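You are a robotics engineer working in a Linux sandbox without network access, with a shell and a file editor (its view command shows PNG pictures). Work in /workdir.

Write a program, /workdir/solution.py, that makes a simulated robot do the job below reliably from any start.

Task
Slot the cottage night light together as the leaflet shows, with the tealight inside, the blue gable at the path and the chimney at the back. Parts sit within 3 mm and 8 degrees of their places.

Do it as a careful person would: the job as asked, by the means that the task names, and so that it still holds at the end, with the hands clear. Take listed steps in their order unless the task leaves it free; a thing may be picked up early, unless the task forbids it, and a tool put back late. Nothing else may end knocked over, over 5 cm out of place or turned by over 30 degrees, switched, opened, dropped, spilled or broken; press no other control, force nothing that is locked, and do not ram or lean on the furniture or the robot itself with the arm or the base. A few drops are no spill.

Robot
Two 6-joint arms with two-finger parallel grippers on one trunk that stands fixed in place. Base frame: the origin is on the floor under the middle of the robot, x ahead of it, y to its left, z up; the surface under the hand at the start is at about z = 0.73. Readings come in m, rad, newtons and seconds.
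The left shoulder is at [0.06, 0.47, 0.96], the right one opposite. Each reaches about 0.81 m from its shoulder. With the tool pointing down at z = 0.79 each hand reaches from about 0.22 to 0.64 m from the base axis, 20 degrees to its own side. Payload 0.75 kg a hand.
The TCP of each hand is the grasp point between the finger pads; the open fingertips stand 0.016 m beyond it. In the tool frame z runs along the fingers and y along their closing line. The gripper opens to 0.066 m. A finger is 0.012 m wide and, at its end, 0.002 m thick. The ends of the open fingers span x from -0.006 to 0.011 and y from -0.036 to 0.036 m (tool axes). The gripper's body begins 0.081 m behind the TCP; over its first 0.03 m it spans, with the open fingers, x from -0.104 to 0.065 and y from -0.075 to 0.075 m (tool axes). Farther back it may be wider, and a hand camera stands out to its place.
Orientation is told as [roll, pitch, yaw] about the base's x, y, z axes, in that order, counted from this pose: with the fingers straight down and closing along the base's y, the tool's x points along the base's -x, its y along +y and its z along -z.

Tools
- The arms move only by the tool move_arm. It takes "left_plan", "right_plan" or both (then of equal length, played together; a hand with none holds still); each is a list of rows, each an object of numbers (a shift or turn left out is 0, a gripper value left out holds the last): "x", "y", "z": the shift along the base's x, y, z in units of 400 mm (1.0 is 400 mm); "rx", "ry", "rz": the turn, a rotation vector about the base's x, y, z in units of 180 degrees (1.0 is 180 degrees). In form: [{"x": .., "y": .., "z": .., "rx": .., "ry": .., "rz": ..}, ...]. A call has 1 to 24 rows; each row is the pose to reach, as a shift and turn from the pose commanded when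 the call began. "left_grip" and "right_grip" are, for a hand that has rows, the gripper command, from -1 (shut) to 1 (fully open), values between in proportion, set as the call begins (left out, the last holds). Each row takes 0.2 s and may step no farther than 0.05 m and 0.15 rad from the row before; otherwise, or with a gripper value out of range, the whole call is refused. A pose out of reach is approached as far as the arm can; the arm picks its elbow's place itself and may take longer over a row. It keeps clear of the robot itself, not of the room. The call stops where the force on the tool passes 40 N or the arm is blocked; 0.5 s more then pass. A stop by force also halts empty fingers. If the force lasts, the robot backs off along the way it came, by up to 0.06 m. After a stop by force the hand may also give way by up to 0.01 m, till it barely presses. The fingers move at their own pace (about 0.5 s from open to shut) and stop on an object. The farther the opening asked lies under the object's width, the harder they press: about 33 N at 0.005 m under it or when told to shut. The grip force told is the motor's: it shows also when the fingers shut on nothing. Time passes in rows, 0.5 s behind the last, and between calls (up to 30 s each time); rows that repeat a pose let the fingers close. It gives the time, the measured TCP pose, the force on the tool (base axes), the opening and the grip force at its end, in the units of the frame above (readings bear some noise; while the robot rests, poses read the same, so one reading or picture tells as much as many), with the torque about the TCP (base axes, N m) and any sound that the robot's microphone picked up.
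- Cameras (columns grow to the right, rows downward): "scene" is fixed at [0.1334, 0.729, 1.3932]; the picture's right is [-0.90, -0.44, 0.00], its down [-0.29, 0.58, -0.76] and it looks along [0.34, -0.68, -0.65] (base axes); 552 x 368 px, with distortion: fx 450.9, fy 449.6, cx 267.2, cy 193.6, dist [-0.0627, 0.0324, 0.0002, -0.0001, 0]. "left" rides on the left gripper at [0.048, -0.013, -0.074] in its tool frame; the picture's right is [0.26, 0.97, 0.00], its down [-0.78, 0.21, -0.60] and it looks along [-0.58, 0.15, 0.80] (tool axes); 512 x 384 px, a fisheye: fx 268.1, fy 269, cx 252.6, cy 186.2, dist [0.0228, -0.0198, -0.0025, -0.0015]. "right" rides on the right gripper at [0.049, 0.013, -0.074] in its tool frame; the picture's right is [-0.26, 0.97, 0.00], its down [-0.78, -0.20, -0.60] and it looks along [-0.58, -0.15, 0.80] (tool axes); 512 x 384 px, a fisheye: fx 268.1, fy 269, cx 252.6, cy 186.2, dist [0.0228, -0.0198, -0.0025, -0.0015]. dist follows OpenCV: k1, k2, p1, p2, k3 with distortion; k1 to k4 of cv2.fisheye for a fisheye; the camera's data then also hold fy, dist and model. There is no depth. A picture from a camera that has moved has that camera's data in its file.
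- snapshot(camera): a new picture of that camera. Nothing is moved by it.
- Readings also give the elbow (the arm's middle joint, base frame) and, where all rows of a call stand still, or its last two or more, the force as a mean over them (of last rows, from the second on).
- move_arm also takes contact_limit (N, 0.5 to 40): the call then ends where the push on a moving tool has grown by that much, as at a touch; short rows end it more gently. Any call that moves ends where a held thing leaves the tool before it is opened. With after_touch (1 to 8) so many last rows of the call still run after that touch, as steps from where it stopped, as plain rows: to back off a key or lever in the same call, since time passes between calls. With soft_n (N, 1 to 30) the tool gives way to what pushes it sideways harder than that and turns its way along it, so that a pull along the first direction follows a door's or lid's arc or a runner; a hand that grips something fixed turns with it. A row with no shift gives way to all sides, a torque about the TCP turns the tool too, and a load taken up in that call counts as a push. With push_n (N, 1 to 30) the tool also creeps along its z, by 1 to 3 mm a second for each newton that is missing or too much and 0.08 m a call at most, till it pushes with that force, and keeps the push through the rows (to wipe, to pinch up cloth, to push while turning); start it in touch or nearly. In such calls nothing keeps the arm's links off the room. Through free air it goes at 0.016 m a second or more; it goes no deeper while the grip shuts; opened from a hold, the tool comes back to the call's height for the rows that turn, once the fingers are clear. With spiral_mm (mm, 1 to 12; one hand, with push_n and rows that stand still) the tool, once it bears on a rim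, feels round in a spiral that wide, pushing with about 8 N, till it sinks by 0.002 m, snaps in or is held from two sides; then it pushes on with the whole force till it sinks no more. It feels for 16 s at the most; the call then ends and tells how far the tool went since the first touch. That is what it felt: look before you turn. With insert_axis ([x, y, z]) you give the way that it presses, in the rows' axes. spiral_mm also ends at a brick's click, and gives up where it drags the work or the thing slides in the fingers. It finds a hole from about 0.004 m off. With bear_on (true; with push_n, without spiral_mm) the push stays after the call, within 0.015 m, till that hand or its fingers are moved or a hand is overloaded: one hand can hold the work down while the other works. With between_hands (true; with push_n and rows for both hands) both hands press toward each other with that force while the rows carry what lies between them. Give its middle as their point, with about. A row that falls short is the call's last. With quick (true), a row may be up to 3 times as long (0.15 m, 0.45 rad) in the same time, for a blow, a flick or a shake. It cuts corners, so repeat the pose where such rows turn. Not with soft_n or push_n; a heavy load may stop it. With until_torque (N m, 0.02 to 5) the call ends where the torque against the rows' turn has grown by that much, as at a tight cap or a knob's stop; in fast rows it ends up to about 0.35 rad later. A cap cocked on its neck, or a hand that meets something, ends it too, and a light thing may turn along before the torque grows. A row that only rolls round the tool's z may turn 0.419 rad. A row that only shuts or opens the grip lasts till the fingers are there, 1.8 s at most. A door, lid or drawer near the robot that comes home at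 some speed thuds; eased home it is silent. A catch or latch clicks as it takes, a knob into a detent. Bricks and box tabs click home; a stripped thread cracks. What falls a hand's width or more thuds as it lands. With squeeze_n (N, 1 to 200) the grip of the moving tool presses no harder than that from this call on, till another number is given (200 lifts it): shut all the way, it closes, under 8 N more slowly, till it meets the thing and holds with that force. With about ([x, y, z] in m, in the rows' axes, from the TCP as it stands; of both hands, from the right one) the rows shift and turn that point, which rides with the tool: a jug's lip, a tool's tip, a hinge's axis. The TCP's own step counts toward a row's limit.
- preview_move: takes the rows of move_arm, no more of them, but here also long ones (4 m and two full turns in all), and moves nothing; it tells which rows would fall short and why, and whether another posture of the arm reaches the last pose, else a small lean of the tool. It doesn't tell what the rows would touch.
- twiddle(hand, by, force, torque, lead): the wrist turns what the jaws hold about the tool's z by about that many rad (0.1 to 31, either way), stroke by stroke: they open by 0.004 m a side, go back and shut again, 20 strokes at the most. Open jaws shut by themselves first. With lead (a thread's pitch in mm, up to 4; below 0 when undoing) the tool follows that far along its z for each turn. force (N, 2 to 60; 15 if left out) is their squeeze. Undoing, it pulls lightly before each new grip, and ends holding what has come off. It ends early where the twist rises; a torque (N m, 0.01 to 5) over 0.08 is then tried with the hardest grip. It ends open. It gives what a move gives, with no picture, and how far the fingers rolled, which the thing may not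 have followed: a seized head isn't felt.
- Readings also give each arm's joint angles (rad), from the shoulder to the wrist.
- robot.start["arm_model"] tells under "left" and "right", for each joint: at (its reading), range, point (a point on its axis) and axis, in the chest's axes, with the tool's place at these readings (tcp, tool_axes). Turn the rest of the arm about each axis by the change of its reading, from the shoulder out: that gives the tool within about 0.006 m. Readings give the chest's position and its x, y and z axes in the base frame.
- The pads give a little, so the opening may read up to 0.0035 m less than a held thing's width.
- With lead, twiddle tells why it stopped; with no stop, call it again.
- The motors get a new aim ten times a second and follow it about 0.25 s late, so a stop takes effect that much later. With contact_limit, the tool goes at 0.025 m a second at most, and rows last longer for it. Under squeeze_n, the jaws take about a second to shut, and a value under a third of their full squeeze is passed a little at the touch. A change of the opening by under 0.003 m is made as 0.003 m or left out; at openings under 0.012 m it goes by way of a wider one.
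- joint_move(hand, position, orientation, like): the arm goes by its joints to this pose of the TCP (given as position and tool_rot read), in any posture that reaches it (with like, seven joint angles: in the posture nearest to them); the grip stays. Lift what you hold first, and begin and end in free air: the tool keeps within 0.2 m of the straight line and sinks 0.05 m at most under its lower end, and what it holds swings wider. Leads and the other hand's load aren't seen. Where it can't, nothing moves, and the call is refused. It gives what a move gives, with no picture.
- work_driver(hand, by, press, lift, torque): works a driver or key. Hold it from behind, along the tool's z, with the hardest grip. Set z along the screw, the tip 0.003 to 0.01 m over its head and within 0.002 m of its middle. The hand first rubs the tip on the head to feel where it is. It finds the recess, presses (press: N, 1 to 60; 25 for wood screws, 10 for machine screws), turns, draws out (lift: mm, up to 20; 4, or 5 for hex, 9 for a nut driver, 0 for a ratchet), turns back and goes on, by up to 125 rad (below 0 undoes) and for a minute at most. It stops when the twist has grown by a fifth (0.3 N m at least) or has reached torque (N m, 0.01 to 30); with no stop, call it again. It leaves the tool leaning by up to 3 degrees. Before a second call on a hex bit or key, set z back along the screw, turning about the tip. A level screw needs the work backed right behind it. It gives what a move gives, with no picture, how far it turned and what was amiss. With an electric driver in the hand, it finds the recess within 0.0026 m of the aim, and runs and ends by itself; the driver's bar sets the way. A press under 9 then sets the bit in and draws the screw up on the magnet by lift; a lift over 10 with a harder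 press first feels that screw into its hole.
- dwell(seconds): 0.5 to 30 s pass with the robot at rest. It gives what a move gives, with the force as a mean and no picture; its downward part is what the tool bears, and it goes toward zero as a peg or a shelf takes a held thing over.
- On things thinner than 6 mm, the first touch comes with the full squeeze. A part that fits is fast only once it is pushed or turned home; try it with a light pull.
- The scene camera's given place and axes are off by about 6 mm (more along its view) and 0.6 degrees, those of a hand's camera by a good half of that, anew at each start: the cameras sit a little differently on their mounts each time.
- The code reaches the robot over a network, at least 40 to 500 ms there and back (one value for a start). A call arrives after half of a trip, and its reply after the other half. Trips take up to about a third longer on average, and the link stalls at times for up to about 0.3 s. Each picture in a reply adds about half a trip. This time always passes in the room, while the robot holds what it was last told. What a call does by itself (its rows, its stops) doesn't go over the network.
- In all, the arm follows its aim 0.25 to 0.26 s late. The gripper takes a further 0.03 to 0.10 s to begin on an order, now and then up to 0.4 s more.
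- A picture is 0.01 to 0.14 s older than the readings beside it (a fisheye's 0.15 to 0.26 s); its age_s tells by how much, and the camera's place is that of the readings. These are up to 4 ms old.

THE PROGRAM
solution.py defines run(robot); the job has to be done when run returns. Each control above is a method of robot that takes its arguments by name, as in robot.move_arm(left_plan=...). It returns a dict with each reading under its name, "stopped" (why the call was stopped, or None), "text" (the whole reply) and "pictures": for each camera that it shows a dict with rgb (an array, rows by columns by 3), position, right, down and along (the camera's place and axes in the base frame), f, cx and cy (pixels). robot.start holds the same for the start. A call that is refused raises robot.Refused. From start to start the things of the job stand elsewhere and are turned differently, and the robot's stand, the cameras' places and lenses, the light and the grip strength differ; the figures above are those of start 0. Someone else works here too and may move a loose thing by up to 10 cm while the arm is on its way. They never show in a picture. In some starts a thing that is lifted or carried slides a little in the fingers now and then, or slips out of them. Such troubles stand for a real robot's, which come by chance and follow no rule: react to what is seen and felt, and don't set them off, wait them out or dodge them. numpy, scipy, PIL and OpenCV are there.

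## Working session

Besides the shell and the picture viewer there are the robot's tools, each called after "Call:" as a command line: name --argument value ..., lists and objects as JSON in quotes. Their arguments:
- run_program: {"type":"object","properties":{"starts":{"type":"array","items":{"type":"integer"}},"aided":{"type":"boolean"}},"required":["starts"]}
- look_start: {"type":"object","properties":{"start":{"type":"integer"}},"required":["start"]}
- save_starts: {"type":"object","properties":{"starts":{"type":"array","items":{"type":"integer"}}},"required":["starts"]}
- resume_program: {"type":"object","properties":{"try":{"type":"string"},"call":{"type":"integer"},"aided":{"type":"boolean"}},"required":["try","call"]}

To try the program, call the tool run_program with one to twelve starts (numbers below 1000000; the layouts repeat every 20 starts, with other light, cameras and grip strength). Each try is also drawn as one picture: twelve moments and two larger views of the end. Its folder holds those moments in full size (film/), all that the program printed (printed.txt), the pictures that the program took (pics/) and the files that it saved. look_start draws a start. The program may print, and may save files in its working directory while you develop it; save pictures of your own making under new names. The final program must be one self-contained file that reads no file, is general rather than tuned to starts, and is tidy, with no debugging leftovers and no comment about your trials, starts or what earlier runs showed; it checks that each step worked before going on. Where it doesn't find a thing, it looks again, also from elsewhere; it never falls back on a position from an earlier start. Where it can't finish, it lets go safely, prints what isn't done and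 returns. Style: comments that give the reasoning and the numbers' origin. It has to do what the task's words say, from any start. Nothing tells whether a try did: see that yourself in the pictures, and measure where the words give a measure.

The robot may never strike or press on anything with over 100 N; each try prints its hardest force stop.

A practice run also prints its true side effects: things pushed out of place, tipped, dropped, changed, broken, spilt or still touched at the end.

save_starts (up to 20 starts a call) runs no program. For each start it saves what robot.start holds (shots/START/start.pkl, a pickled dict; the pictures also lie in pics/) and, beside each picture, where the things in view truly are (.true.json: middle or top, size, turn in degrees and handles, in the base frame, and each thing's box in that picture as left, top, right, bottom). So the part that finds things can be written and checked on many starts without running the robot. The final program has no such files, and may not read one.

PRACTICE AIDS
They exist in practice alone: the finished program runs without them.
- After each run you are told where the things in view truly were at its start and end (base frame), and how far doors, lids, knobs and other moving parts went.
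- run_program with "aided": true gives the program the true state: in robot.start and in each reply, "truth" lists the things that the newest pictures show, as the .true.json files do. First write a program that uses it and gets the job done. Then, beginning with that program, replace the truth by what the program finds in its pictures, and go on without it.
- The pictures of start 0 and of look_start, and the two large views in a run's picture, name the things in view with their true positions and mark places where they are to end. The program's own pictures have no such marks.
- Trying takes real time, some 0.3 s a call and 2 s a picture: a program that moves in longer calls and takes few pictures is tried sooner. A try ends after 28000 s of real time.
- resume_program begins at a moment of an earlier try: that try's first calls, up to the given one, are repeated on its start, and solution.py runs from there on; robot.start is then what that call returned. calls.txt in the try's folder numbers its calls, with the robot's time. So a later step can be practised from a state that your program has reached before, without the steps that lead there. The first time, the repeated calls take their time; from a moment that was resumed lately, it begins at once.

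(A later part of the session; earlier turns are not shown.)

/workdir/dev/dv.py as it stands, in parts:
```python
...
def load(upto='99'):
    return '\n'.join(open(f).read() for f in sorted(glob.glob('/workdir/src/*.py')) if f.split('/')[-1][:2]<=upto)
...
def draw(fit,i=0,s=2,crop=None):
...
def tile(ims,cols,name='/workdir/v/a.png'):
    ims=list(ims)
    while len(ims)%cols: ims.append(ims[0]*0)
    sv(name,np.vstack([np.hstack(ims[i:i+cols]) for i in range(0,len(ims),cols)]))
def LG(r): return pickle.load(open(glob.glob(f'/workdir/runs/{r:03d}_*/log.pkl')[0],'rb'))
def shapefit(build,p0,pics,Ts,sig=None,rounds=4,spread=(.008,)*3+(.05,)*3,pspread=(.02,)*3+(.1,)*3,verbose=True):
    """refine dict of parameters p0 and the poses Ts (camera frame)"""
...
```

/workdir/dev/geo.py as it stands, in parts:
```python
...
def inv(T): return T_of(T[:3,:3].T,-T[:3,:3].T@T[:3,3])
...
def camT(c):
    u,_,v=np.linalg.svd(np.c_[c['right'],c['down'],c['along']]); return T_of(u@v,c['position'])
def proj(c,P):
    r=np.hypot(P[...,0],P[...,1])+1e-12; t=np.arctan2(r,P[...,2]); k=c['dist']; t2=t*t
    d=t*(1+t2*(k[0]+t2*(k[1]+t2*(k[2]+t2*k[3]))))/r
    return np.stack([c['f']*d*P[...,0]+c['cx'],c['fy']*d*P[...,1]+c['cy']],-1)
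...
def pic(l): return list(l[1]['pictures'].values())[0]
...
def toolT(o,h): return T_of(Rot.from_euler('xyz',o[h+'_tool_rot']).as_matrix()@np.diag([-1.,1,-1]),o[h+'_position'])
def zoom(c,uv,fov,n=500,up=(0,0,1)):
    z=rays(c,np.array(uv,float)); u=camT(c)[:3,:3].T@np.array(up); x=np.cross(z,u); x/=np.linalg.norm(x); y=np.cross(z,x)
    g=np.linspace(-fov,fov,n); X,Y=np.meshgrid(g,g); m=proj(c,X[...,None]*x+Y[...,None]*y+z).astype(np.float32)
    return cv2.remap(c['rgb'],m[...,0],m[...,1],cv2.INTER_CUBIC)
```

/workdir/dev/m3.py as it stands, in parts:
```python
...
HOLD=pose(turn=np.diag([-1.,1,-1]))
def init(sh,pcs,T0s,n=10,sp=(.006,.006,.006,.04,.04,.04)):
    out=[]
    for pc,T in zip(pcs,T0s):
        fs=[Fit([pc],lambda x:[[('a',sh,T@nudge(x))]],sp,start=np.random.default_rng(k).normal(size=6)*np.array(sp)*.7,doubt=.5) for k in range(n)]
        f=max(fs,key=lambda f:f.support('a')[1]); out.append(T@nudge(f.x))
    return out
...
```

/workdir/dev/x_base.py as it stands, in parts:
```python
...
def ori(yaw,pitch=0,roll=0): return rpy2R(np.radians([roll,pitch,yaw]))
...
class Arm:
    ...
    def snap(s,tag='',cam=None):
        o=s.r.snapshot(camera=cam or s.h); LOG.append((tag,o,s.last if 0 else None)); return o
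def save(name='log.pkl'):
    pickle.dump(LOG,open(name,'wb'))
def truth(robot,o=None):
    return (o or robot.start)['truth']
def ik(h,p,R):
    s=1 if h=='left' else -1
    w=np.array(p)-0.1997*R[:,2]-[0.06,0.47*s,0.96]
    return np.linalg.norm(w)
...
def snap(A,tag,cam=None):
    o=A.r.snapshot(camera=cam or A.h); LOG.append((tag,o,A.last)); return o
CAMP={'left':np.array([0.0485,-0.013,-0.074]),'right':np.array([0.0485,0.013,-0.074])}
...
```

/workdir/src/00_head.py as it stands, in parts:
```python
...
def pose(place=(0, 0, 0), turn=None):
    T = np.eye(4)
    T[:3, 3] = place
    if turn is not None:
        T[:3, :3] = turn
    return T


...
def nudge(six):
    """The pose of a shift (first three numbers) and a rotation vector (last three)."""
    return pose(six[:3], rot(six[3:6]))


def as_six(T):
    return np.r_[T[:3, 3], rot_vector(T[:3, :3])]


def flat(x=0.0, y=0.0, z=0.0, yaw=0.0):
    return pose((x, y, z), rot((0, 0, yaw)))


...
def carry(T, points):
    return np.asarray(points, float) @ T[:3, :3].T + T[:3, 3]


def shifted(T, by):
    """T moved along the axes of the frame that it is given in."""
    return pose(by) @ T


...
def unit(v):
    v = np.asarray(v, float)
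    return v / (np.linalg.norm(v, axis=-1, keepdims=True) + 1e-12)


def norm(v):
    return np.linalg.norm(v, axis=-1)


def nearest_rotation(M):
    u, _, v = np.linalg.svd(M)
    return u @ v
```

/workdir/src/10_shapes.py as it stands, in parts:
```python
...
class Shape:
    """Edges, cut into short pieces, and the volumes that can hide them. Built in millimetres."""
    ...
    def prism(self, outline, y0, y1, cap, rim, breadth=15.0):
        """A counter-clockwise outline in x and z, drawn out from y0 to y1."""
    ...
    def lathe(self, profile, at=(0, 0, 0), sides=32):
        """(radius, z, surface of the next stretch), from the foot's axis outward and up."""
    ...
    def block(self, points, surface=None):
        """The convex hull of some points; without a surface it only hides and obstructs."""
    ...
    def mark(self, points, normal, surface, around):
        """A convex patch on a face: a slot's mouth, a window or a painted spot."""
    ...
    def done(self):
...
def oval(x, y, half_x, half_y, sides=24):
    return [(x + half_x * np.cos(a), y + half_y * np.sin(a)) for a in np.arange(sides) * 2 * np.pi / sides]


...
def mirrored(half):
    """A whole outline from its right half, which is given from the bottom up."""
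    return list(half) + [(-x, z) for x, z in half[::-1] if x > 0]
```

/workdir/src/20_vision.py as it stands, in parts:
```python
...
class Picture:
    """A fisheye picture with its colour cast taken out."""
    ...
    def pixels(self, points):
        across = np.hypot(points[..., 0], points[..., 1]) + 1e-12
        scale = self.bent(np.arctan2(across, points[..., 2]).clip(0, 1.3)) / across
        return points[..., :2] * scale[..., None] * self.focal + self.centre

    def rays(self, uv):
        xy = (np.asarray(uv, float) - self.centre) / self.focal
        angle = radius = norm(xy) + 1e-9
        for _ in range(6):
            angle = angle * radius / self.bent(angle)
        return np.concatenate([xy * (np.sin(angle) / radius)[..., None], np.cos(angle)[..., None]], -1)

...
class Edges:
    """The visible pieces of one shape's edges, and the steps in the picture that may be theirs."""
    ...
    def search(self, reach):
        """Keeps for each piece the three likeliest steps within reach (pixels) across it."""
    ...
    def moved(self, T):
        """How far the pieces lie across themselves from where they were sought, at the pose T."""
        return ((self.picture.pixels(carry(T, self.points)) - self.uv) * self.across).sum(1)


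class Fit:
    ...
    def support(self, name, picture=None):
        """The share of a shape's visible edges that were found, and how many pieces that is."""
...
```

View /workdir/v/a.png

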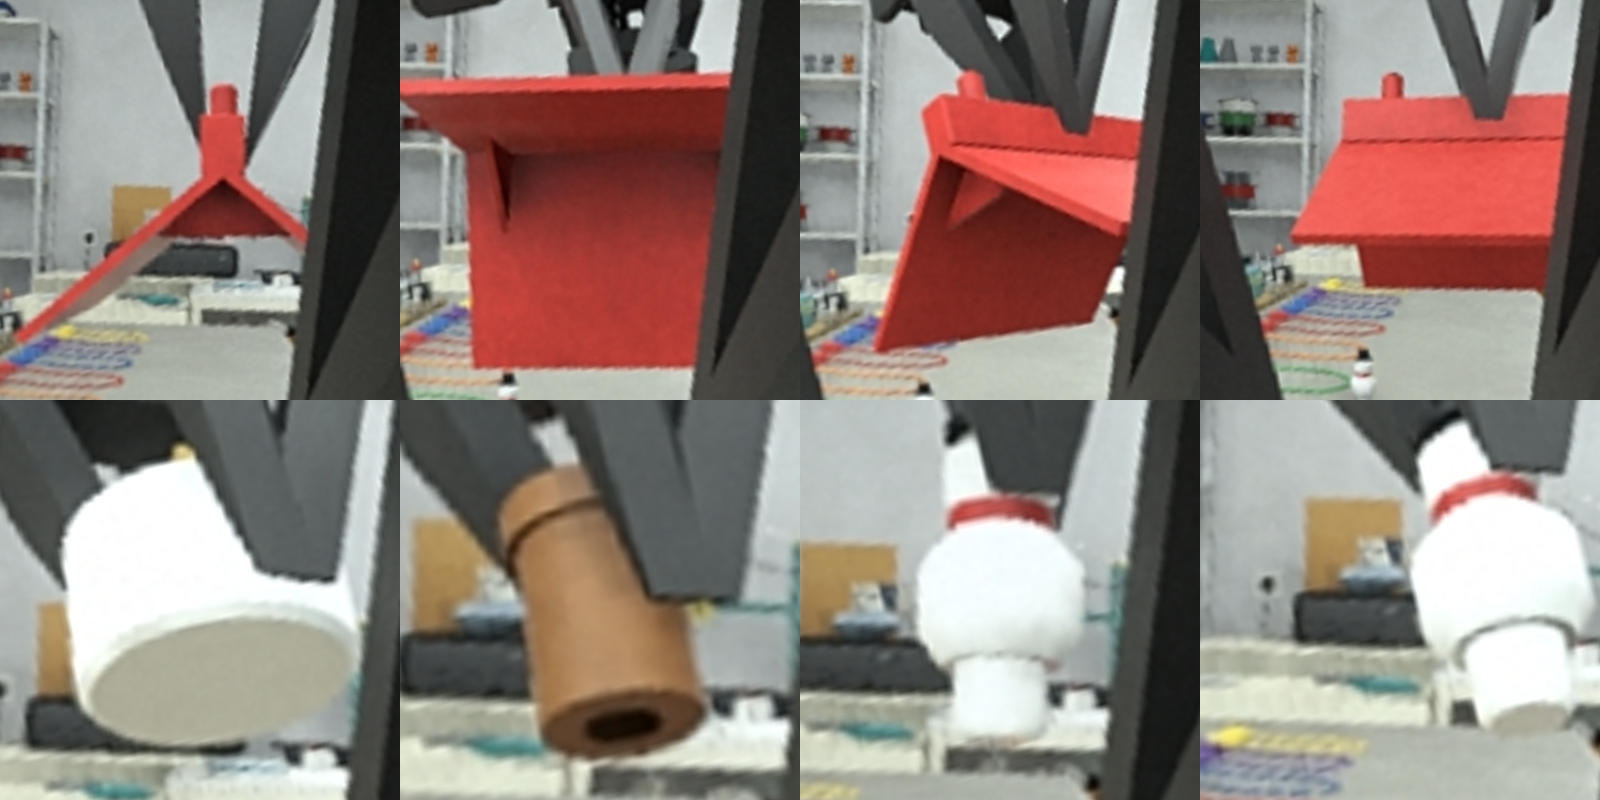

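```bash
cd /workdir/dev; cat > m4.py <<'E'
from dv import *
from m3 import init,HOLD
def roof(p):
    a=np.arctan(p['k']); t=p['t']; W=p['W']; xi=W-t*np.sin(a); b=p['b']
    s=Shape().prism(mirrored([(0,0),(xi,-xi*p['k']),(W,-xi*p['k']+t*np.cos(a)),(b,t/np.cos(a)-b*p['k']),(b,p['hb'])]),-p['L'],p['L'],RED,RED,3)
    s.lathe([(p['pr'],p['hb'],RED),(p['pr'],p['hp']-p['pc'],RED),(p['pr']-p['pc']*.7,p['hp'],RED),(0,p['hp'],RED)],(0,p['py'],0),16)
    return s.done()
def tea(p):
    s=Shape().lathe([(0,0,WHITE),(p['r']-p['c'],0,WHITE),(p['r'],p['c2'],WHITE),(p['r'],p['h'],WHITE),(0,p['h'],WHITE)])
    s.lathe([(p['f0'],p['h'],AMBER),(p['f1'],p['z1'],AMBER),(p['f2'],p['z2'],AMBER),(0,p['H'],AMBER)],sides=12)
    return s.done()
def pot(p):
    s=Shape().lathe([(0,0,CLAY),(p['r'],0,CLAY),(p['r'],p['h'],CLAY),(p['R'],p['h'],CLAY),(p['R'],p['H'],CLAY),(0,p['H'],CLAY)])
    s.mark([(x,y,p['H']) for x,y in oval(0,0,p['ri'],p['ri'],16)],(0,0,1),HOLE,CLAY)
    s.mark([(x,y,0) for x,y in oval(0,0,p['rb'],p['rb'],16)],(0,0,-1),HOLE,CLAY)
    return s.done()
def snow(p):
    return Shape().lathe([(0,0,WHITE),(p['r']-p['c'],0,WHITE),(p['r'],1.5,WHITE),(p['r'],p['z0'],WHITE),(p['r0'],p['z0'],WHITE),(p['R'],p['z1'],WHITE),(p['R'],p['z2'],WHITE),(p['r3'],p['z3'],RED),(p['r3'],p['z4'],WHITE),(p['r5'],p['z4']+1,WHITE),(p['r5'],p['z5'],BLACK),(p['r6'],p['z5'],BLACK),(p['r6'],p['z6'],BLACK),(p['r7'],p['z6'],BLACK),(p['r7'],p['H'],BLACK),(0,p['H'],BLACK)],sides=24).done()
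def locate(sh,pc,c,T0,uv,n=12,sp=(.005,.005,.005,.08,.08,.08),mid=.02):
    # T0 in base frame; shift so that the point mid above the origin falls on pixel uv
    T=inv(camT(c))@T0; m=carry(T,[0,0,mid]); T=shifted(T,pc.rays(np.array(uv,float))*norm(m)-m)
    return init(sh,[pc],[T],n,sp)[0]
if __name__=='__main__':
    L6=LG(6);L4=LG(4); ims=[]
    def go(build,p0,items,sig,mid):
        pcs=[];Ts=[]
        for l,T0,(u,v) in items:
            c=pic(l); pcs.append(Picture(c)); Ts.append(locate(build(p0),pcs[-1],c,T0,(511-u,383-v),mid=mid))
        p,Ts,fits=shapefit(build,p0,pcs,Ts,sig,spread=[.002]*3+[.02]*3); ims.extend([draw(f,s=2 if build==roof else 4,crop=380) for f in fits[:4]]); return p
    held=lambda i,dz,yaw=0: toolT(L6[i][2],'right')@HOLD@flat(0,0,dz,yaw*DEG)
    R=flat(.583,-.396,.78,-73*DEG)
    go(roof,dict(k=.82,t=3,W=56,L=50,b=5.5,hb=17,pr=3.5,hp=26,pc=1,py=37),[(L4[8],R,(251,250)),(L4[9],R,(246,252)),(L6[35],held(35,-.022,-90),(318,133)),(L6[37],held(37,-.022,-90),(320,122)),(L4[10],R,(246,235)),(L6[34],held(34,-.022,-90),(305,130))],dict(k=.03,W=.3,L=.001,t=1,pr=.5,pc=.3),0)
    T=flat(.464,-.259,.742)
    go(tea,dict(r=19,c=1.5,c2=2,h=22,H=41,f0=2.5,f1=4,z1=27,f2=3.5,z2=33),[(L4[4],T,(252,243)),(L4[6],T,(246,245)),(L6[31],held(31,-.021),(318,126)),(L6[32],held(32,-.021),(311,135)),(L4[13],T,(432,218)),(L4[15],T,(164,104))],dict(r=.001,H=.3,c=.7,c2=.7),.011)
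    T=flat(.596,-.224,.73)
    go(pot,dict(r=9,R=10.5,h=23,H=27,ri=4,rb=4),[(L4[11],T,(252,238)),(L4[12],T,(252,247)),(L6[39],held(39,-.028),(309,143)),(L6[40],held(40,-.028),(304,150)),(L4[13],T,(243,236))],dict(H=.2,R=.2),.0135)
    T=flat(.432,-.471,.73)
    go(snow,dict(r=6,c=1,z0=9,r0=8,R=11,z1=15,z2=22,r3=7,z3=28,z4=31,r5=6.5,z5=42,r6=8.5,z6=43.5,r7=5.5,H=51),[(L4[14],T,(249,249)),(L4[15],T,(247,253)),(L6[42],held(42,-.049),(316,143)),(L6[43],held(43,-.049),(290,148)),(L4[10],T,(430,207)),(L4[16],T,(247,247))],dict(H=.2,R=.2,c=.3),.022)
    tile(ims,4)
E
python m4.py
```

```text
k=0.82(0.00) t=3.12(0.04) W=56.14(0.04) L=50.00(0.00) b=5.37(0.01) hb=16.52(0.07) pr=3.61(0.04) hp=27.10(0.19) pc=0.92(0.15) py=32.49(0.09) rms px 0.40 [np.float64(0.76), np.float64(0.94), np.float64(0.67), np.float64(0.53), np.float64(0.88), np.float64(0.63)]
r=19.00(0.00) c=0.71(0.08) c2=1.43(0.16) h=23.11(0.08) H=41.40(0.21) f0=2.64(0.16) f1=4.47(0.07) z1=28.96(0.40) f2=3.49(0.24) z2=33.69(0.65) rms px 0.29 [np.float64(0.95), np.float64(0.93), np.float64(0.54), np.float64(0.75), np.float64(0.89), np.float64(0.78)]
r=8.80(0.13) R=10.63(0.15) h=22.96(1.99) H=27.02(0.19) ri=4.25(0.07) rb=4.09(0.13) rms px 0.26 [np.float64(0.9), np.float64(0.99), np.float64(0.44), np.float64(0.88), np.float64(0.92)]
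r=6.62(0.06) c=1.50(0.19) z0=10.05(0.11) r0=9.24(0.29) R=11.26(0.07) z1=13.23(0.15) z2=22.52(0.17) r3=6.92(0.07) z3=28.36(0.16) z4=28.14(0.93) r5=6.53(0.06) z5=41.98(0.21) r6=8.01(0.07) z6=43.41(0.19) r7=4.98(0.05) H=50.96(0.19) rms px 0.39 [np.float64(0.86), np.float64(0.81), np.float64(0.56), np.float64(0.35), np.float64(0.79), np.float64(0.82)]
```

View /workdir/v/a.png

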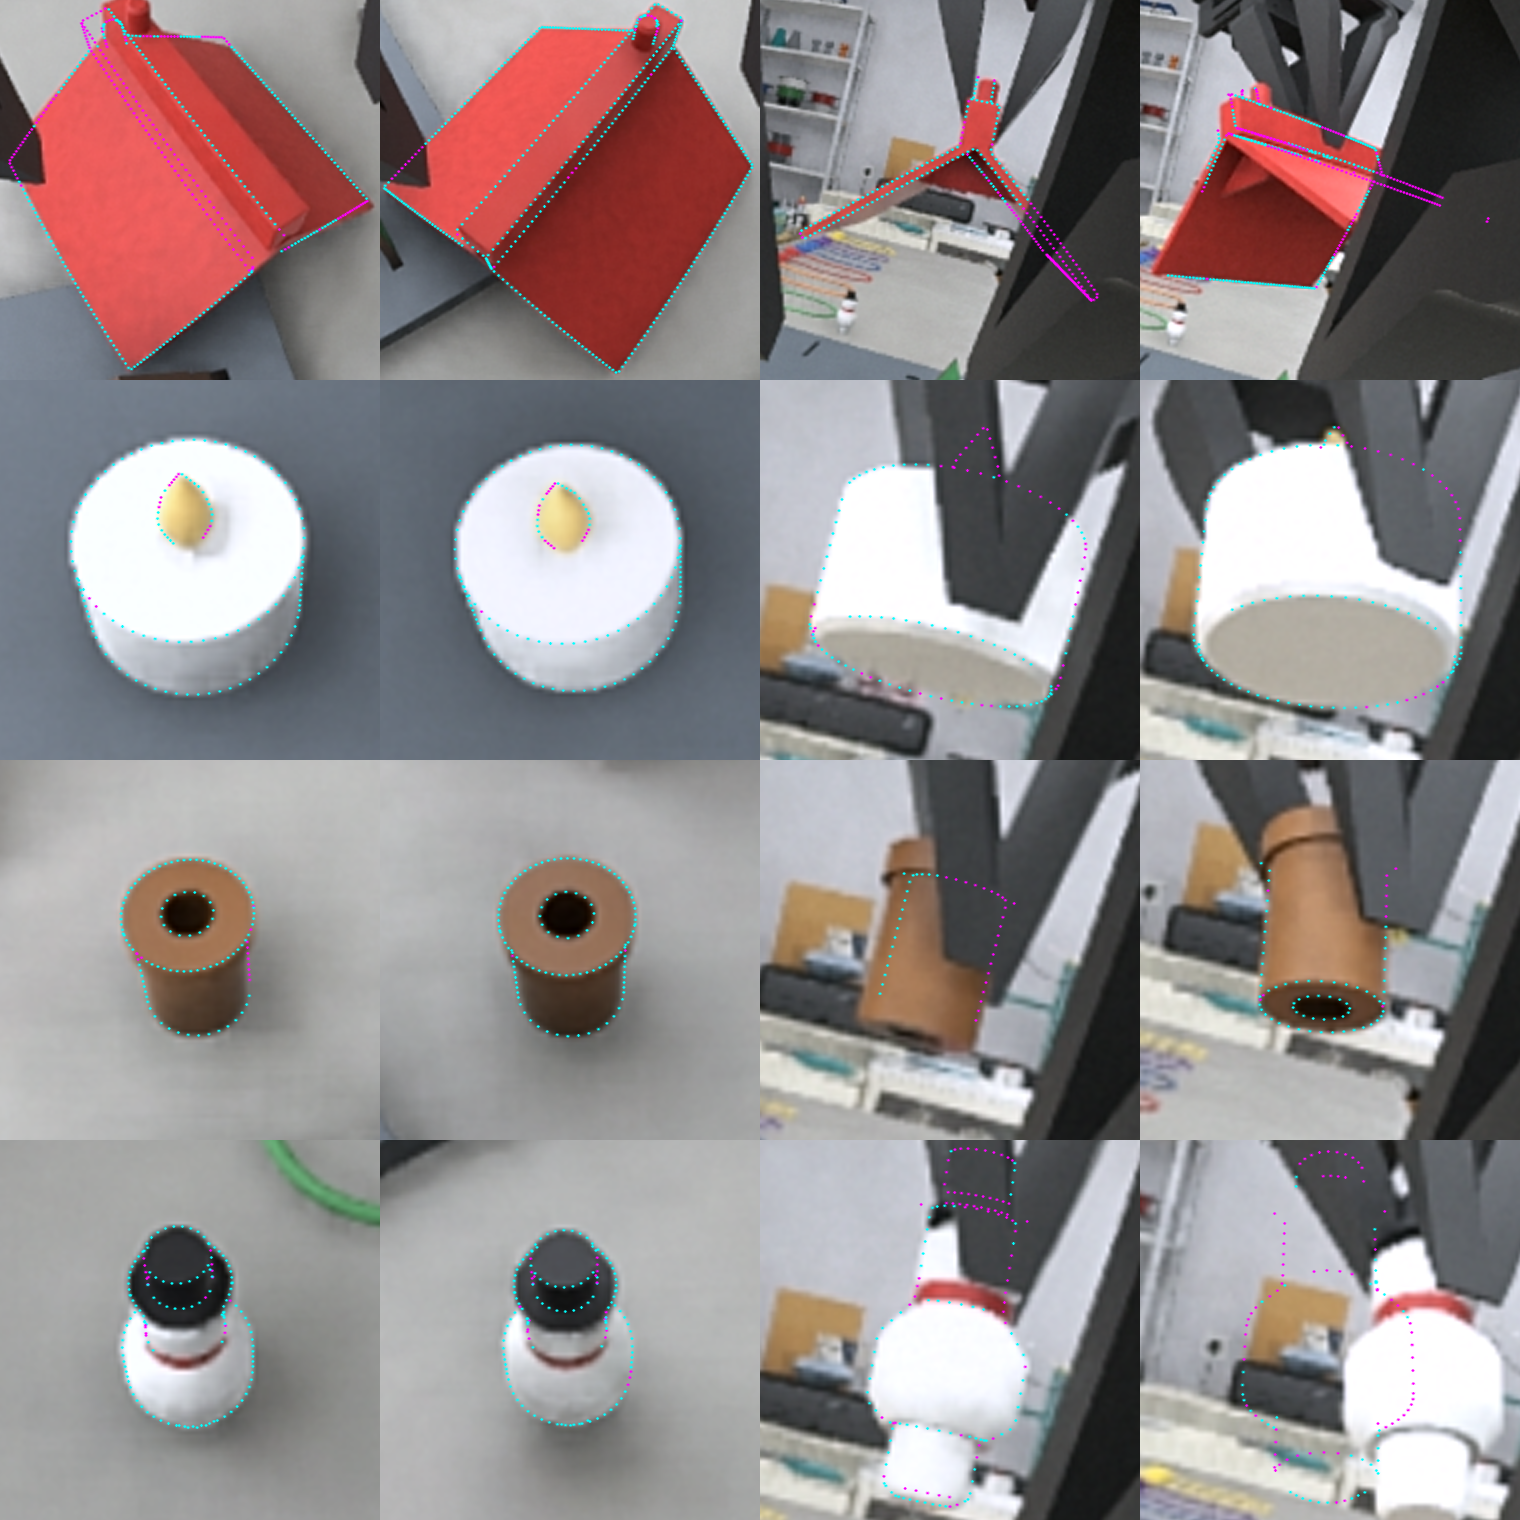

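```bash
cd /workdir/dev
cat > t1.py <<'E'
from dv import *
L=LG(6)
def g(i):
    im=pic(L[i])['rgb'].astype(np.float32)/255
    im=(im**.55*255).astype(np.uint8); im=cv2.resize(im,None,fx=2,fy=2,interpolation=cv2.INTER_CUBIC)
    for u in range(0,512,50): cv2.line(im,(u*2,0),(u*2,8),(255,0,0)); cv2.putText(im,str(u),(u*2,20),0,.45,(255,0,0))
    for u in range(0,384,50): cv2.line(im,(0,u*2),(8,u*2),(255,0,0)); cv2.putText(im,str(u),(10,u*2+4),0,.45,(255,0,0))
    return im
tile([g(0),g(3)],2)
tile([geo.zoom(pic(L[i]),pic(L[i]) and geo.proj(pic(L[i]),carry(inv(camT(pic(L[i])))@toolT(L[i][2],'left'),[0,0,-.05])),.45,400) for i in range(6,12)],3,'/workdir/v/b.png')
print([L[i][2]['left_opening'] for i in range(6)])
E
python t1.py
```

```text
[0.0661, 0.0528, 0.0399, 0.0259, 0.0129, 0.0]
```

View /workdir/v/a.png

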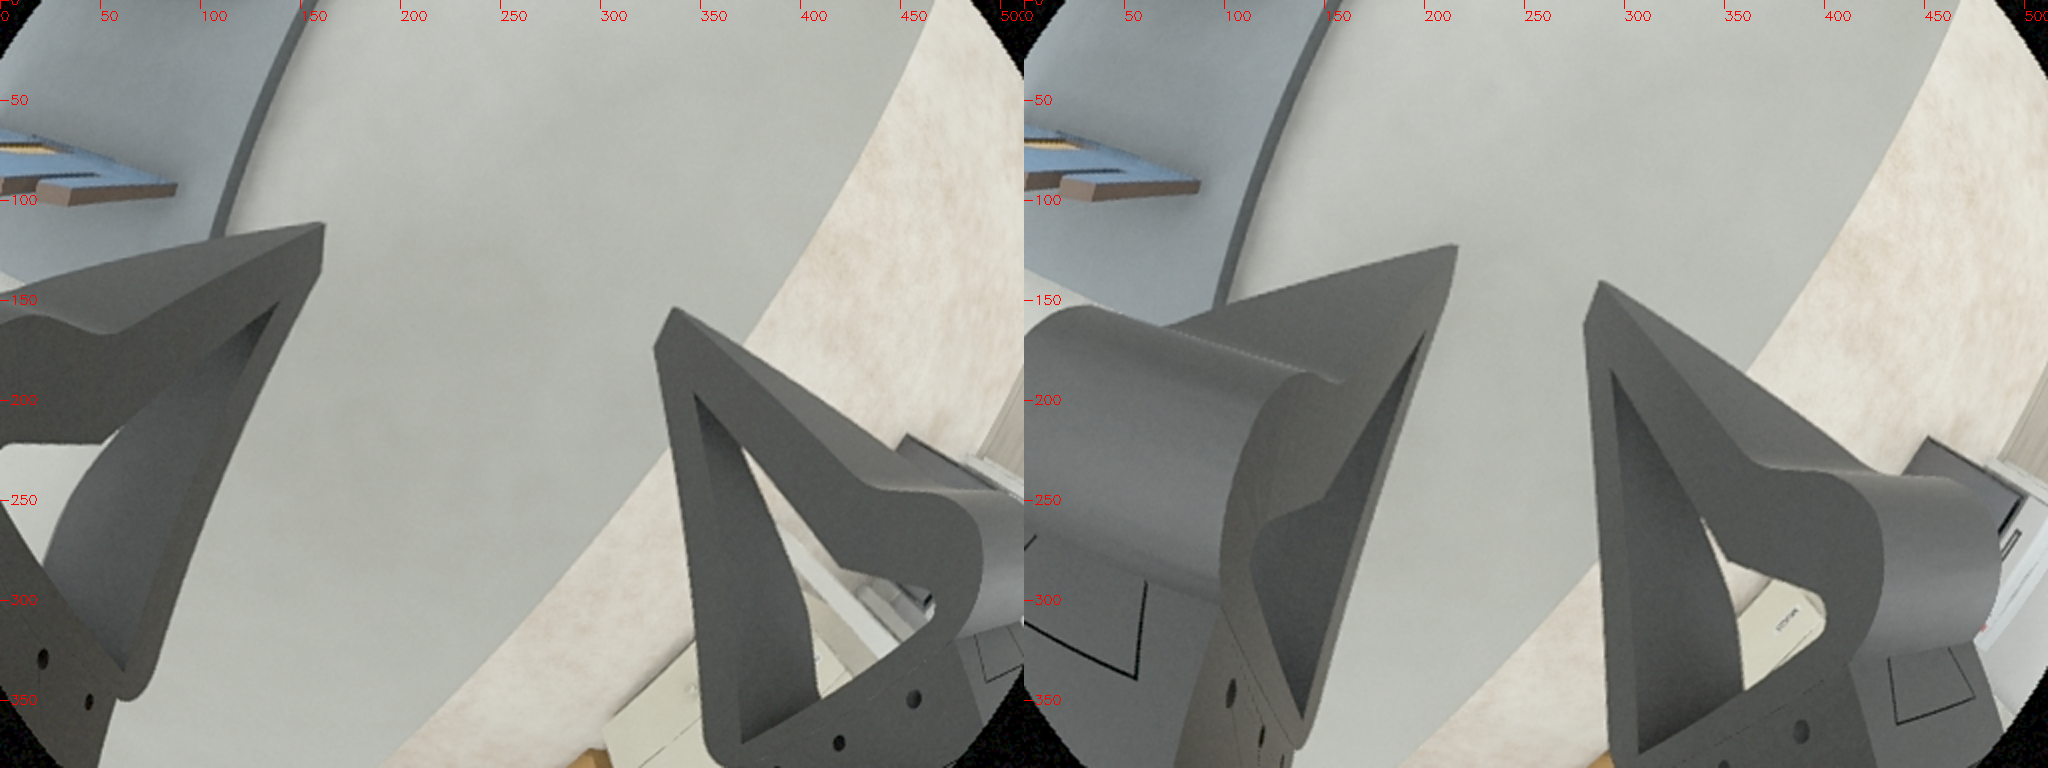

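View /workdir/v/b.png

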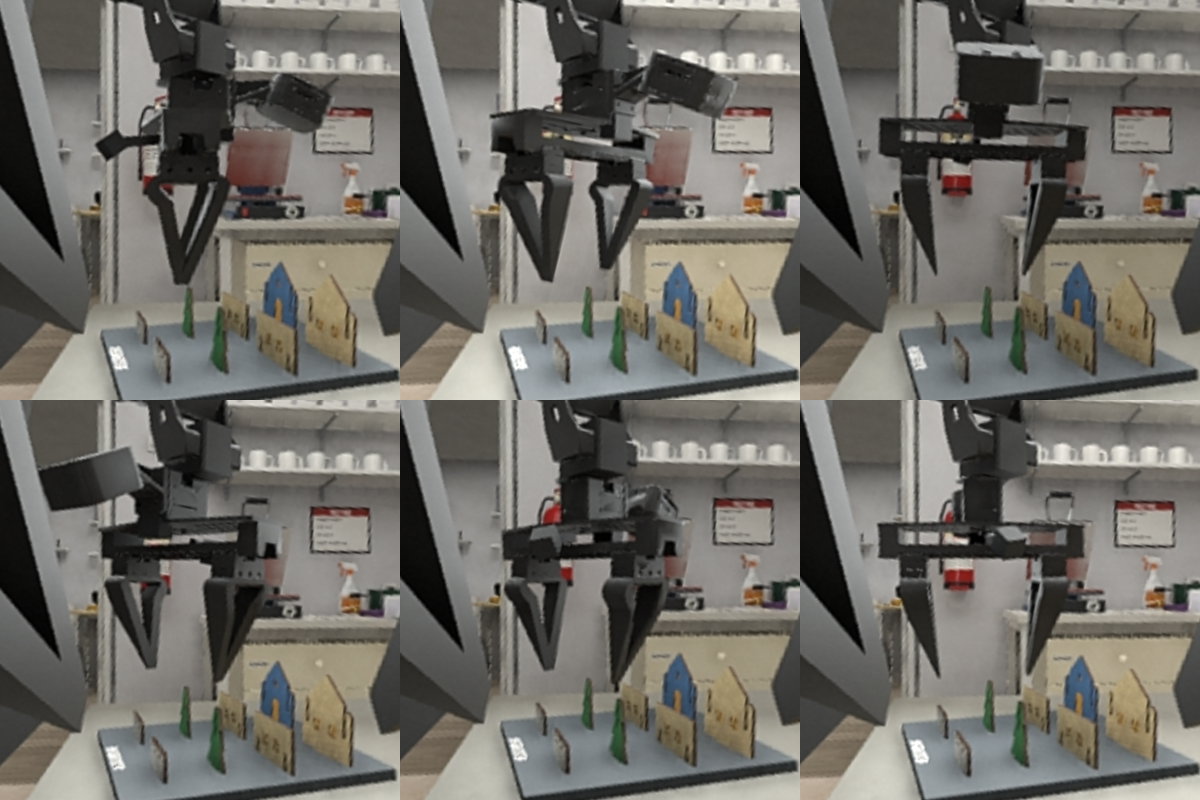

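```bash
cd /workdir/dev; cat > t1.py <<'E'
from dv import *
from scipy.optimize import least_squares
L=LG(6); c=pic(L[0]); M=inv(toolT(L[0][2],'left'))@camT(c); print(M)
for N in (0,3,7):
  s=pickle.load(open(f'/workdir/shots/{N}/start.pkl','rb'))
  for h in('left','right'): print(h,as_six(inv(toolT(s,h))@camT(s['pictures'][h])).round(4))
obs={'tipfar':[(162.5,111.5),(337,153.5),(216.5,122.5),(288,140)],'tipnear':[(161,136),(327,174),(213.5,146),(279.5,162)],'apex':[(139,151),(347,196.5),(200.5,166),(293.5,184)],'holebase':[(63,336),(371.5,371),(139.5,360),(307.5,376)],
'knee':[(52,167),(432,241),(160,191),(362,230)],'nearbase':[(77,335),(352,364),(143,367),(292,372)],'bump':[None,(491,282),(98,285),(430,275)],'holeknee':[(51,222),(420,283),(149,250),(351,279)],'bumpout':[None,None,(33,153),(428,237)],'bumpout2':[None,None,None,(488,283)]}
names=list(obs)[:9]; op=[-33.05,33.05,-12.95,12.95]
def res(v):
    T=inv(M@nudge(v[:6]*[1e-3,1e-3,1e-3,DEG,DEG,DEG])); r=[v[:6]/[3,3,3,.4,.4,.4]*.3]
    for i,n in enumerate(names):
        P=v[6+3*i:9+3*i]
        for uv,o in zip(obs[n],op):
            if uv: r.append(geo.proj(c,carry(T,np.array([P[0],o+np.sign(o)*P[1],P[2]])*MM))-np.array(uv)+.25)
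    return np.concatenate(r)
o=least_squares(res,np.r_[np.zeros(6),np.tile([0,3,-20],len(names))]); print(o.x[:6],np.abs(o.fun[6:]).max())
for n,P in zip(names,o.x[6:].reshape(-1,3)): print(n,P.round(1))
E
python t1.py
```

```text
[[ 0.257 -0.776 -0.576  0.049]
 [ 0.966  0.207  0.153 -0.012]
 [ 0.001 -0.596  0.803 -0.074]
 [ 0.     0.     0.     1.   ]]
left [ 0.05  -0.013 -0.074 -0.543 -0.418  1.263]
right [ 0.048  0.013 -0.074 -0.447 -0.582  1.759]
left [ 0.048 -0.014 -0.074 -0.544 -0.417  1.265]
right [ 0.049  0.013 -0.074 -0.448 -0.581  1.759]
left [ 0.049 -0.012 -0.074 -0.542 -0.417  1.265]
right [ 0.048  0.013 -0.074 -0.445 -0.582  1.761]
[ 0.186  0.041  0.042 -0.493  1.539  1.028] 21.894993903719694
tipfar [12.4 -1.   8.1]
tipnear [ 3.9 -1.7  6.9]
apex [ 5.5  1.1 -7.8]
holebase [-17.3   8.1 -57.8]
knee [ 20.6   6.1 -40.6]
nearbase [-26.3   7.9 -54.6]
bump [ 26.3   7.8 -59.9]
holeknee [ 11.6   6.5 -45.7]
bumpout [ 10.1  45.7 -25.6]
```

```bash
cd /workdir/dev; sed -i 's/names=list(obs)\[:9\]/names=[n for n in list(obs)[:8] if n not in ("nearbase","bump")]/' t1.py; python t1.py | tail -8
```

```text
right [ 0.048  0.013 -0.074 -0.445 -0.582  1.761]
[ 1.921  0.412  0.304 -0.071 -0.003  0.455] 3.5396676165831025
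tipfar [10.2  0.2 13.3]
tipnear [ 1.1 -0.4 12.1]
apex [ 3.7  1.9 -5. ]
holebase [-15.1   7.  -58.1]
knee [ 20.9   5.6 -40.9]
holeknee [ 12.2   5.8 -46. ]
```

```bash
cd /workdir/dev; cat > m5.py <<'E'
from dv import *
def finger(p,side):
    pts=[(p['x0'],0,p['zt']),(p['x1'],0,p['zt']),(p['x0'],p['th'],p['zt']),(p['x1'],p['th'],p['zt']),(p['b0'],p['yi'],-56),(p['b1'],p['yi'],-56)]
    k=p['yo']
    pts+=[(p['b0'],k,-56),(p['b1'],k,-56)]
    s=Shape().block(np.array(pts)*(1,side,1),GRIP)
    s.block(np.array([(x,y,z) for x,z in oval(16,-57,13,14,8)+[(-22,-54),(-22,-85),(22,-85)] for y in (p['yi']-1.5,30)])*(1,side,1))
    return s.done()
data=[]
L=LG(6)
for i in range(6): data.append((0,pic(L[i]),L[i][2],'left'))
k=1
for N in range(20):
  s=pickle.load(open(f'/workdir/shots/{N}/start.pkl','rb'))
  for h in('left','right'):
    data.append((0 if (N,h)==(0,'left') else k,s['pictures'][h],s,h)); k+=(N,h)!=(0,'left')
K=k
p0=dict(x0=-2,x1=7.5,zt=15,th=2,b0=-20,b1=23,yi=7,yo=24); names=list(p0); p=np.array(list(p0.values()),float)
pcs=[Picture(d[1]) for d in data]; Ms=[inv(toolT(d[2],d[3]))@camT(d[1]) for d in data]
for h in ('left','right'):
    m=np.mean([M for M,d in zip(Ms,data) if d[3]==h],0); m[:3,:3]=nearest_rotation(m[:3,:3]); print(h,as_six(m).round(5))
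    Ms=[m if d[3]==h else M for M,d in zip(Ms,data)]
sp=np.array([.0022]*3+[.006]*3)
def lay(i,x,sh): return [('f',sh[j],inv(Ms[i]@nudge(x))@pose((0,s*data[i][2][data[i][3]+'_opening']/2,0))) for j,s in enumerate((-1,1))]
X=np.zeros((K,6))
for r in range(5):
    sh=[finger(dict(zip(names,p)),s) for s in(-1,1)]; fits=[]
    for k in range(K):
        I=[i for i,d in enumerate(data) if d[0]==k]
        f=Fit([pcs[i] for i in I],lambda x:[lay(i,x,sh) for i in I],sp,start=X[k],doubt=1 if r<2 else .2); X[k]=f.x; fits.append(f)
    orig=Shape.pieces; cnt=[orig(s,np.array(s.edges)) for s in sh]
    rows=[];off=[];sc=[];w0=[]
    def pts(pp,j):
        # move the edge pieces with the corners
        a=finger(dict(zip(names,pp)),(-1,1)[j]); return a
    C=lambda pp,j: finger(dict(zip(names,pp)),(-1,1)[j]).corners[:8]
    D=[]
    for j in(0,1):
        c0=C(p,j); dC=np.array([(C(p+d,j)-c0)/.01 for d in np.eye(len(p))*.01]); W=np.zeros((len(sh[j].points),8))
        for n,(P,s_) in enumerate(zip(sh[j].points,sh[j].spans)):
            dist=norm(np.cross(c0-P,unit(s_))); a,b=np.argsort(dist)[:2]; t=norm(P-c0[a])/norm(c0[b]-c0[a]); W[n,a]=1-t; W[n,b]=t
        D.append(np.einsum('na,pak->pnk',W,dC))
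    for i,d in enumerate(data):
        th=lay(i,X[d[0]],sh)
        for j,(n,s,T) in enumerate(th):
            e=Edges(pcs[i],s,T,[t[1:] for t in th]); e.search(8 if r<2 else 4); J=np.zeros((len(e.uv),len(p)+6*K))
            for a in range(len(p)): J[:,a]=((pcs[i].pixels(carry(T,e.points+D[j][a][e.index]*1e-3))-e.uv)*e.across).sum(1)/1e-3
            for a in range(6): J[:,len(p)+6*d[0]+a]=e.moved(lay(i,X[d[0]]+np.eye(6)[a]*1e-6,sh)[j][2])/1e-6
            rows.append(J);off.append(e.offsets);sc.append(e.scores);w0.append(e.weights*(e.surfaces[:,1]==ANY))
    J=np.vstack(rows);off=np.vstack(off);sc=np.vstack(sc);w0=np.concatenate(w0)
    P=1/np.r_[np.full(len(p),5.),np.tile(sp,K)]**2; v=np.zeros(J.shape[1]); v0=np.r_[p*0,X.ravel()]
    for blur in ((4,3,3,2,2,1.5,1,1) if r<3 else (1,.7,.7,.7)):
        m=off-(J@v)[:,None]; b=sc*np.exp(-.5*(m/blur)**2); b/=b.sum(1,keepdims=True)+.05
        H=J.T@((w0*b.sum(1))[:,None]*J)+np.diag(P); v+=np.linalg.solve(H,J.T@(w0*(b*m).sum(1))-P*(v+v0))
    p=p+v[:len(p)]; X+=v[len(p):].reshape(-1,6)
    print(dict(zip(names,p.round(2).tolist())),'rms',np.sqrt((w0[:,None]*b*m*m).sum()/(w0[:,None]*b).sum()),np.mean([f.support('f')[0] for f in fits]))
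print(X.std(0)*1e3,X.mean(0)*1e3,X[0]*1e3,np.sqrt(np.diag(fits[0].covariance))*1e3,np.sqrt(np.diag(fits[5].covariance))*1e3)
tile([draw(fits[0],0,1.5),draw(fits[0],3,1.5),draw(fits[0],5,1.5),draw(fits[5],0,1.5)],2)
E
python m5.py
```

```text
left [ 0.049 -0.013 -0.074 -0.544 -0.418  1.264]
right [ 0.049  0.013 -0.074 -0.448 -0.582  1.759]
{'x0': 0.45, 'x1': 10.21, 'zt': 12.17, 'th': 1.25, 'b0': -22.75, 'b1': 24.41, 'yi': 6.33, 'yo': 28.51} rms 0.5153007161016964 0.46430799800051153
{'x0': 0.24, 'x1': 10.12, 'zt': 12.48, 'th': 1.42, 'b0': -24.06, 'b1': 24.17, 'yi': 6.59, 'yo': 29.88} rms 0.4048045435974811 0.8949681529979315
{'x0': 0.23, 'x1': 10.1, 'zt': 12.48, 'th': 1.47, 'b0': -24.13, 'b1': 24.1, 'yi': 6.62, 'yo': 30.07} rms 0.41157245689824584 0.9002016255446532
{'x0': 0.22, 'x1': 10.09, 'zt': 12.51, 'th': 1.51, 'b0': -24.16, 'b1': 24.06, 'yi': 6.63, 'yo': 30.2} rms 0.3241863764941227 0.8979680569695333
{'x0': 0.22, 'x1': 10.08, 'zt': 12.52, 'th': 1.5, 'b0': -24.18, 'b1': 24.04, 'yi': 6.64, 'yo': 30.28} rms 0.3238432405025604 0.8941709702948725
[2.248 2.103 4.077 3.24  8.861 8.609] [ 1.492  0.036  0.    -0.449 -3.863  5.251] [ 1.815  0.97  -0.725  1.953  6.352  1.671] [0.074 0.066 0.085 0.778 0.855 0.461] [0.251 0.15  0.171 1.72  2.619 1.003]
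```

View /workdir/v/a.png

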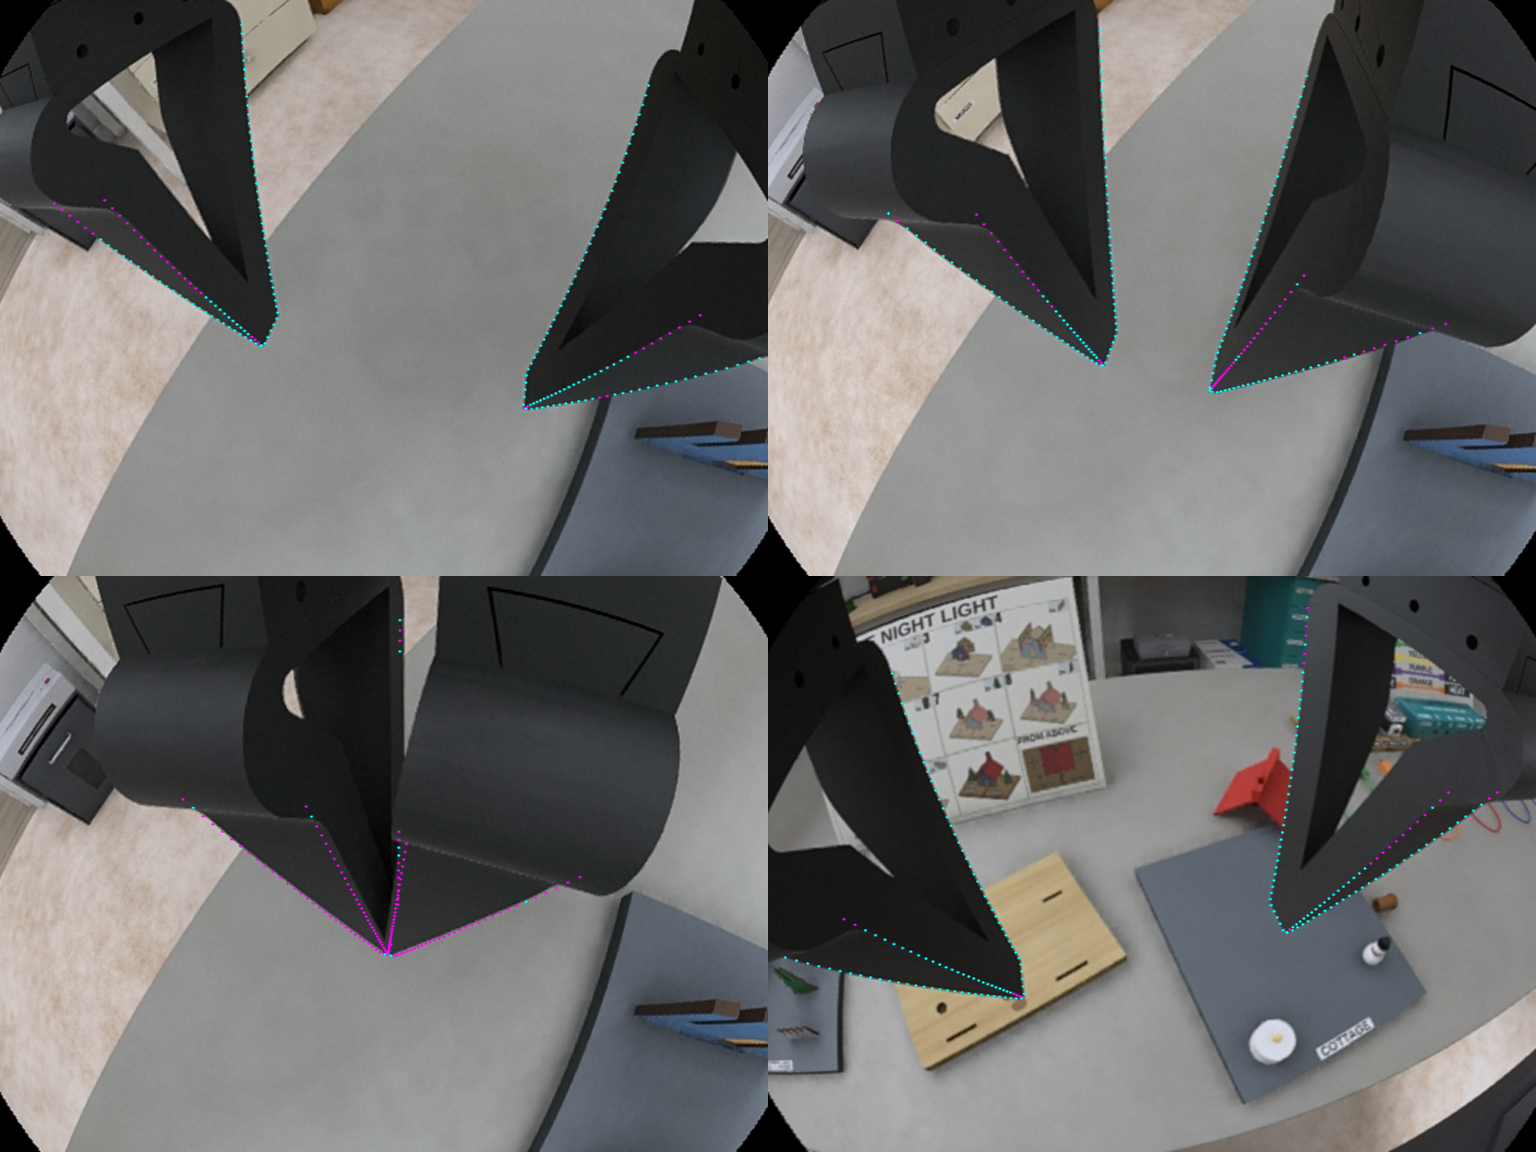

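```bash
cd /workdir/dev; sed -i "s/(p\['x0'\],0,p\['zt'\]),(p\['x1'\],0,p\['zt'\])/(p['x0'],p['g'],p['zt']),(p['x1'],p['g'],p['zt'])/; s/p0=dict(x0=-2,x1=7.5,zt=15,th=2,b0=-20,b1=23,yi=7,yo=24)/p0=dict(x0=-1,x1=9,zt=14,th=2.2,b0=-25,b1=23,yi=7,yo=30,g=.7)/; s/sp=np.array(\[.0022\]\*3+\[.006\]\*3)/sp=np.array([.0022,.0022,.004]+[.007]*3)/" m5.py; cat >> m5.py <<'E'
for h in('left','right'):
    I=sorted({d[0] for d in data if d[3]==h}); print(h,X[I].mean(0)*1e3,X[I].std(0)*1e3)
print([round(fits[0].support('f',i)[0],2) for i in range(7)])
E
python m5.py
```

```text
left [ 0.049 -0.013 -0.074 -0.544 -0.418  1.264]
right [ 0.049  0.013 -0.074 -0.448 -0.582  1.759]
{'x0': -0.23, 'x1': 9.76, 'zt': 13.57, 'th': 1.53, 'b0': -24.89, 'b1': 24.07, 'yi': 6.76, 'yo': 30.34, 'g': 0.07} rms 0.3371596570712891 0.9293432876658724
{'x0': -0.74, 'x1': 9.3, 'zt': 14.94, 'th': 1.52, 'b0': -25.95, 'b1': 23.84, 'yi': 6.97, 'yo': 31.07, 'g': 0.11} rms 0.37936613798597746 0.9281803646676672
{'x0': -0.78, 'x1': 9.27, 'zt': 14.94, 'th': 1.5, 'b0': -26.0, 'b1': 23.81, 'yi': 7.01, 'yo': 31.17, 'g': 0.1} rms 0.40995289429464576 0.9155636176983186
{'x0': -0.74, 'x1': 9.29, 'zt': 14.85, 'th': 1.56, 'b0': -25.95, 'b1': 23.81, 'yi': 6.99, 'yo': 31.05, 'g': 0.07} rms 0.3035626980245945 0.9147491812352175
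{'x0': -0.73, 'x1': 9.3, 'zt': 14.84, 'th': 1.57, 'b0': -25.94, 'b1': 23.85, 'yi': 6.98, 'yo': 30.95, 'g': 0.07} rms 0.30355831143024575 0.9142973685741165
[1.823 1.871 3.51  3.432 6.026 5.142] [ 0.201  0.197 -0.656 -0.616  1.067  0.83 ] [1.466 0.144 1.528 1.42  7.661 1.049] [0.072 0.063 0.075 0.754 0.826 0.446] [0.254 0.149 0.161 1.716 2.637 0.983]
left [ 0.35  -0.026 -1.226 -1.209  3.039  0.807] [2.13  1.413 2.904 3.234 4.75  3.807]
right [ 0.051  0.421 -0.086 -0.024 -0.906  0.853] [1.436 2.214 3.944 3.521 6.502 6.196]
[np.float64(0.94), np.float64(0.94), np.float64(0.95), np.float64(0.91), np.float64(0.87), np.float64(0.12), np.float64(0.94)]
```

```bash
cd /workdir/dev
cat x_base.py > ../solution.py; cat >> ../solution.py <<'E'
def run(robot):
    rng=np.random.default_rng(1)
    b=[t for t in truth(robot) if t['name']=='cottage base'][0]; c=np.array(b['centre'])
    pickle.dump(robot.start,open('start.pkl','wb'))
    A={h:Arm(robot,h) for h in('left','right')}
    A['left'].go([0.36,0.32,1.0],ori(0)); A['right'].go([0.36,-0.32,1.0],ori(0))
    for h,s in(('left',1),('right',-1)):
        a=A[h]; n=0
        for g in (0.4,-0.3,1):
            a.go(a.p,grip=g,hold=4); snap(a,'finger')
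        while n<36:
            R=ori(rng.uniform(-170,60)*s,rng.uniform(-35,35),rng.uniform(-25,25))
            d=np.array([-np.sin(.3),0.1*s,np.cos(.3)])+rng.normal(size=3)*.15; d/=np.linalg.norm(d)
            p=c-R@d*rng.uniform(.2,.36)-R@CAMP[h]
            if ik(h,p,R)>0.585 or p[2]<0.84 or p[0]>0.5 or p[0]<.27 or s*p[1]<-.05: continue
            out=p[:2]-[.06,.47*s]; out/=np.linalg.norm(out)
            if R[:2,2]@out<-.2: continue
            a.go(p,R,hold=2); snap(a,'view'); n+=1
            if n%4==0:
                # the same pose reached from another side
                dv=rng.normal(size=6); dv=np.sign(dv)
                a.go(p+dv[:3]*.012*[1,1,1],Rot.from_rotvec(dv[3:]*.06).as_matrix()@R); a.go(p,R,hold=2); snap(a,'again')
        a.go([0.36,0.32*s,1.0],ori(0))
    save()
E
```

```text
(no output)
```

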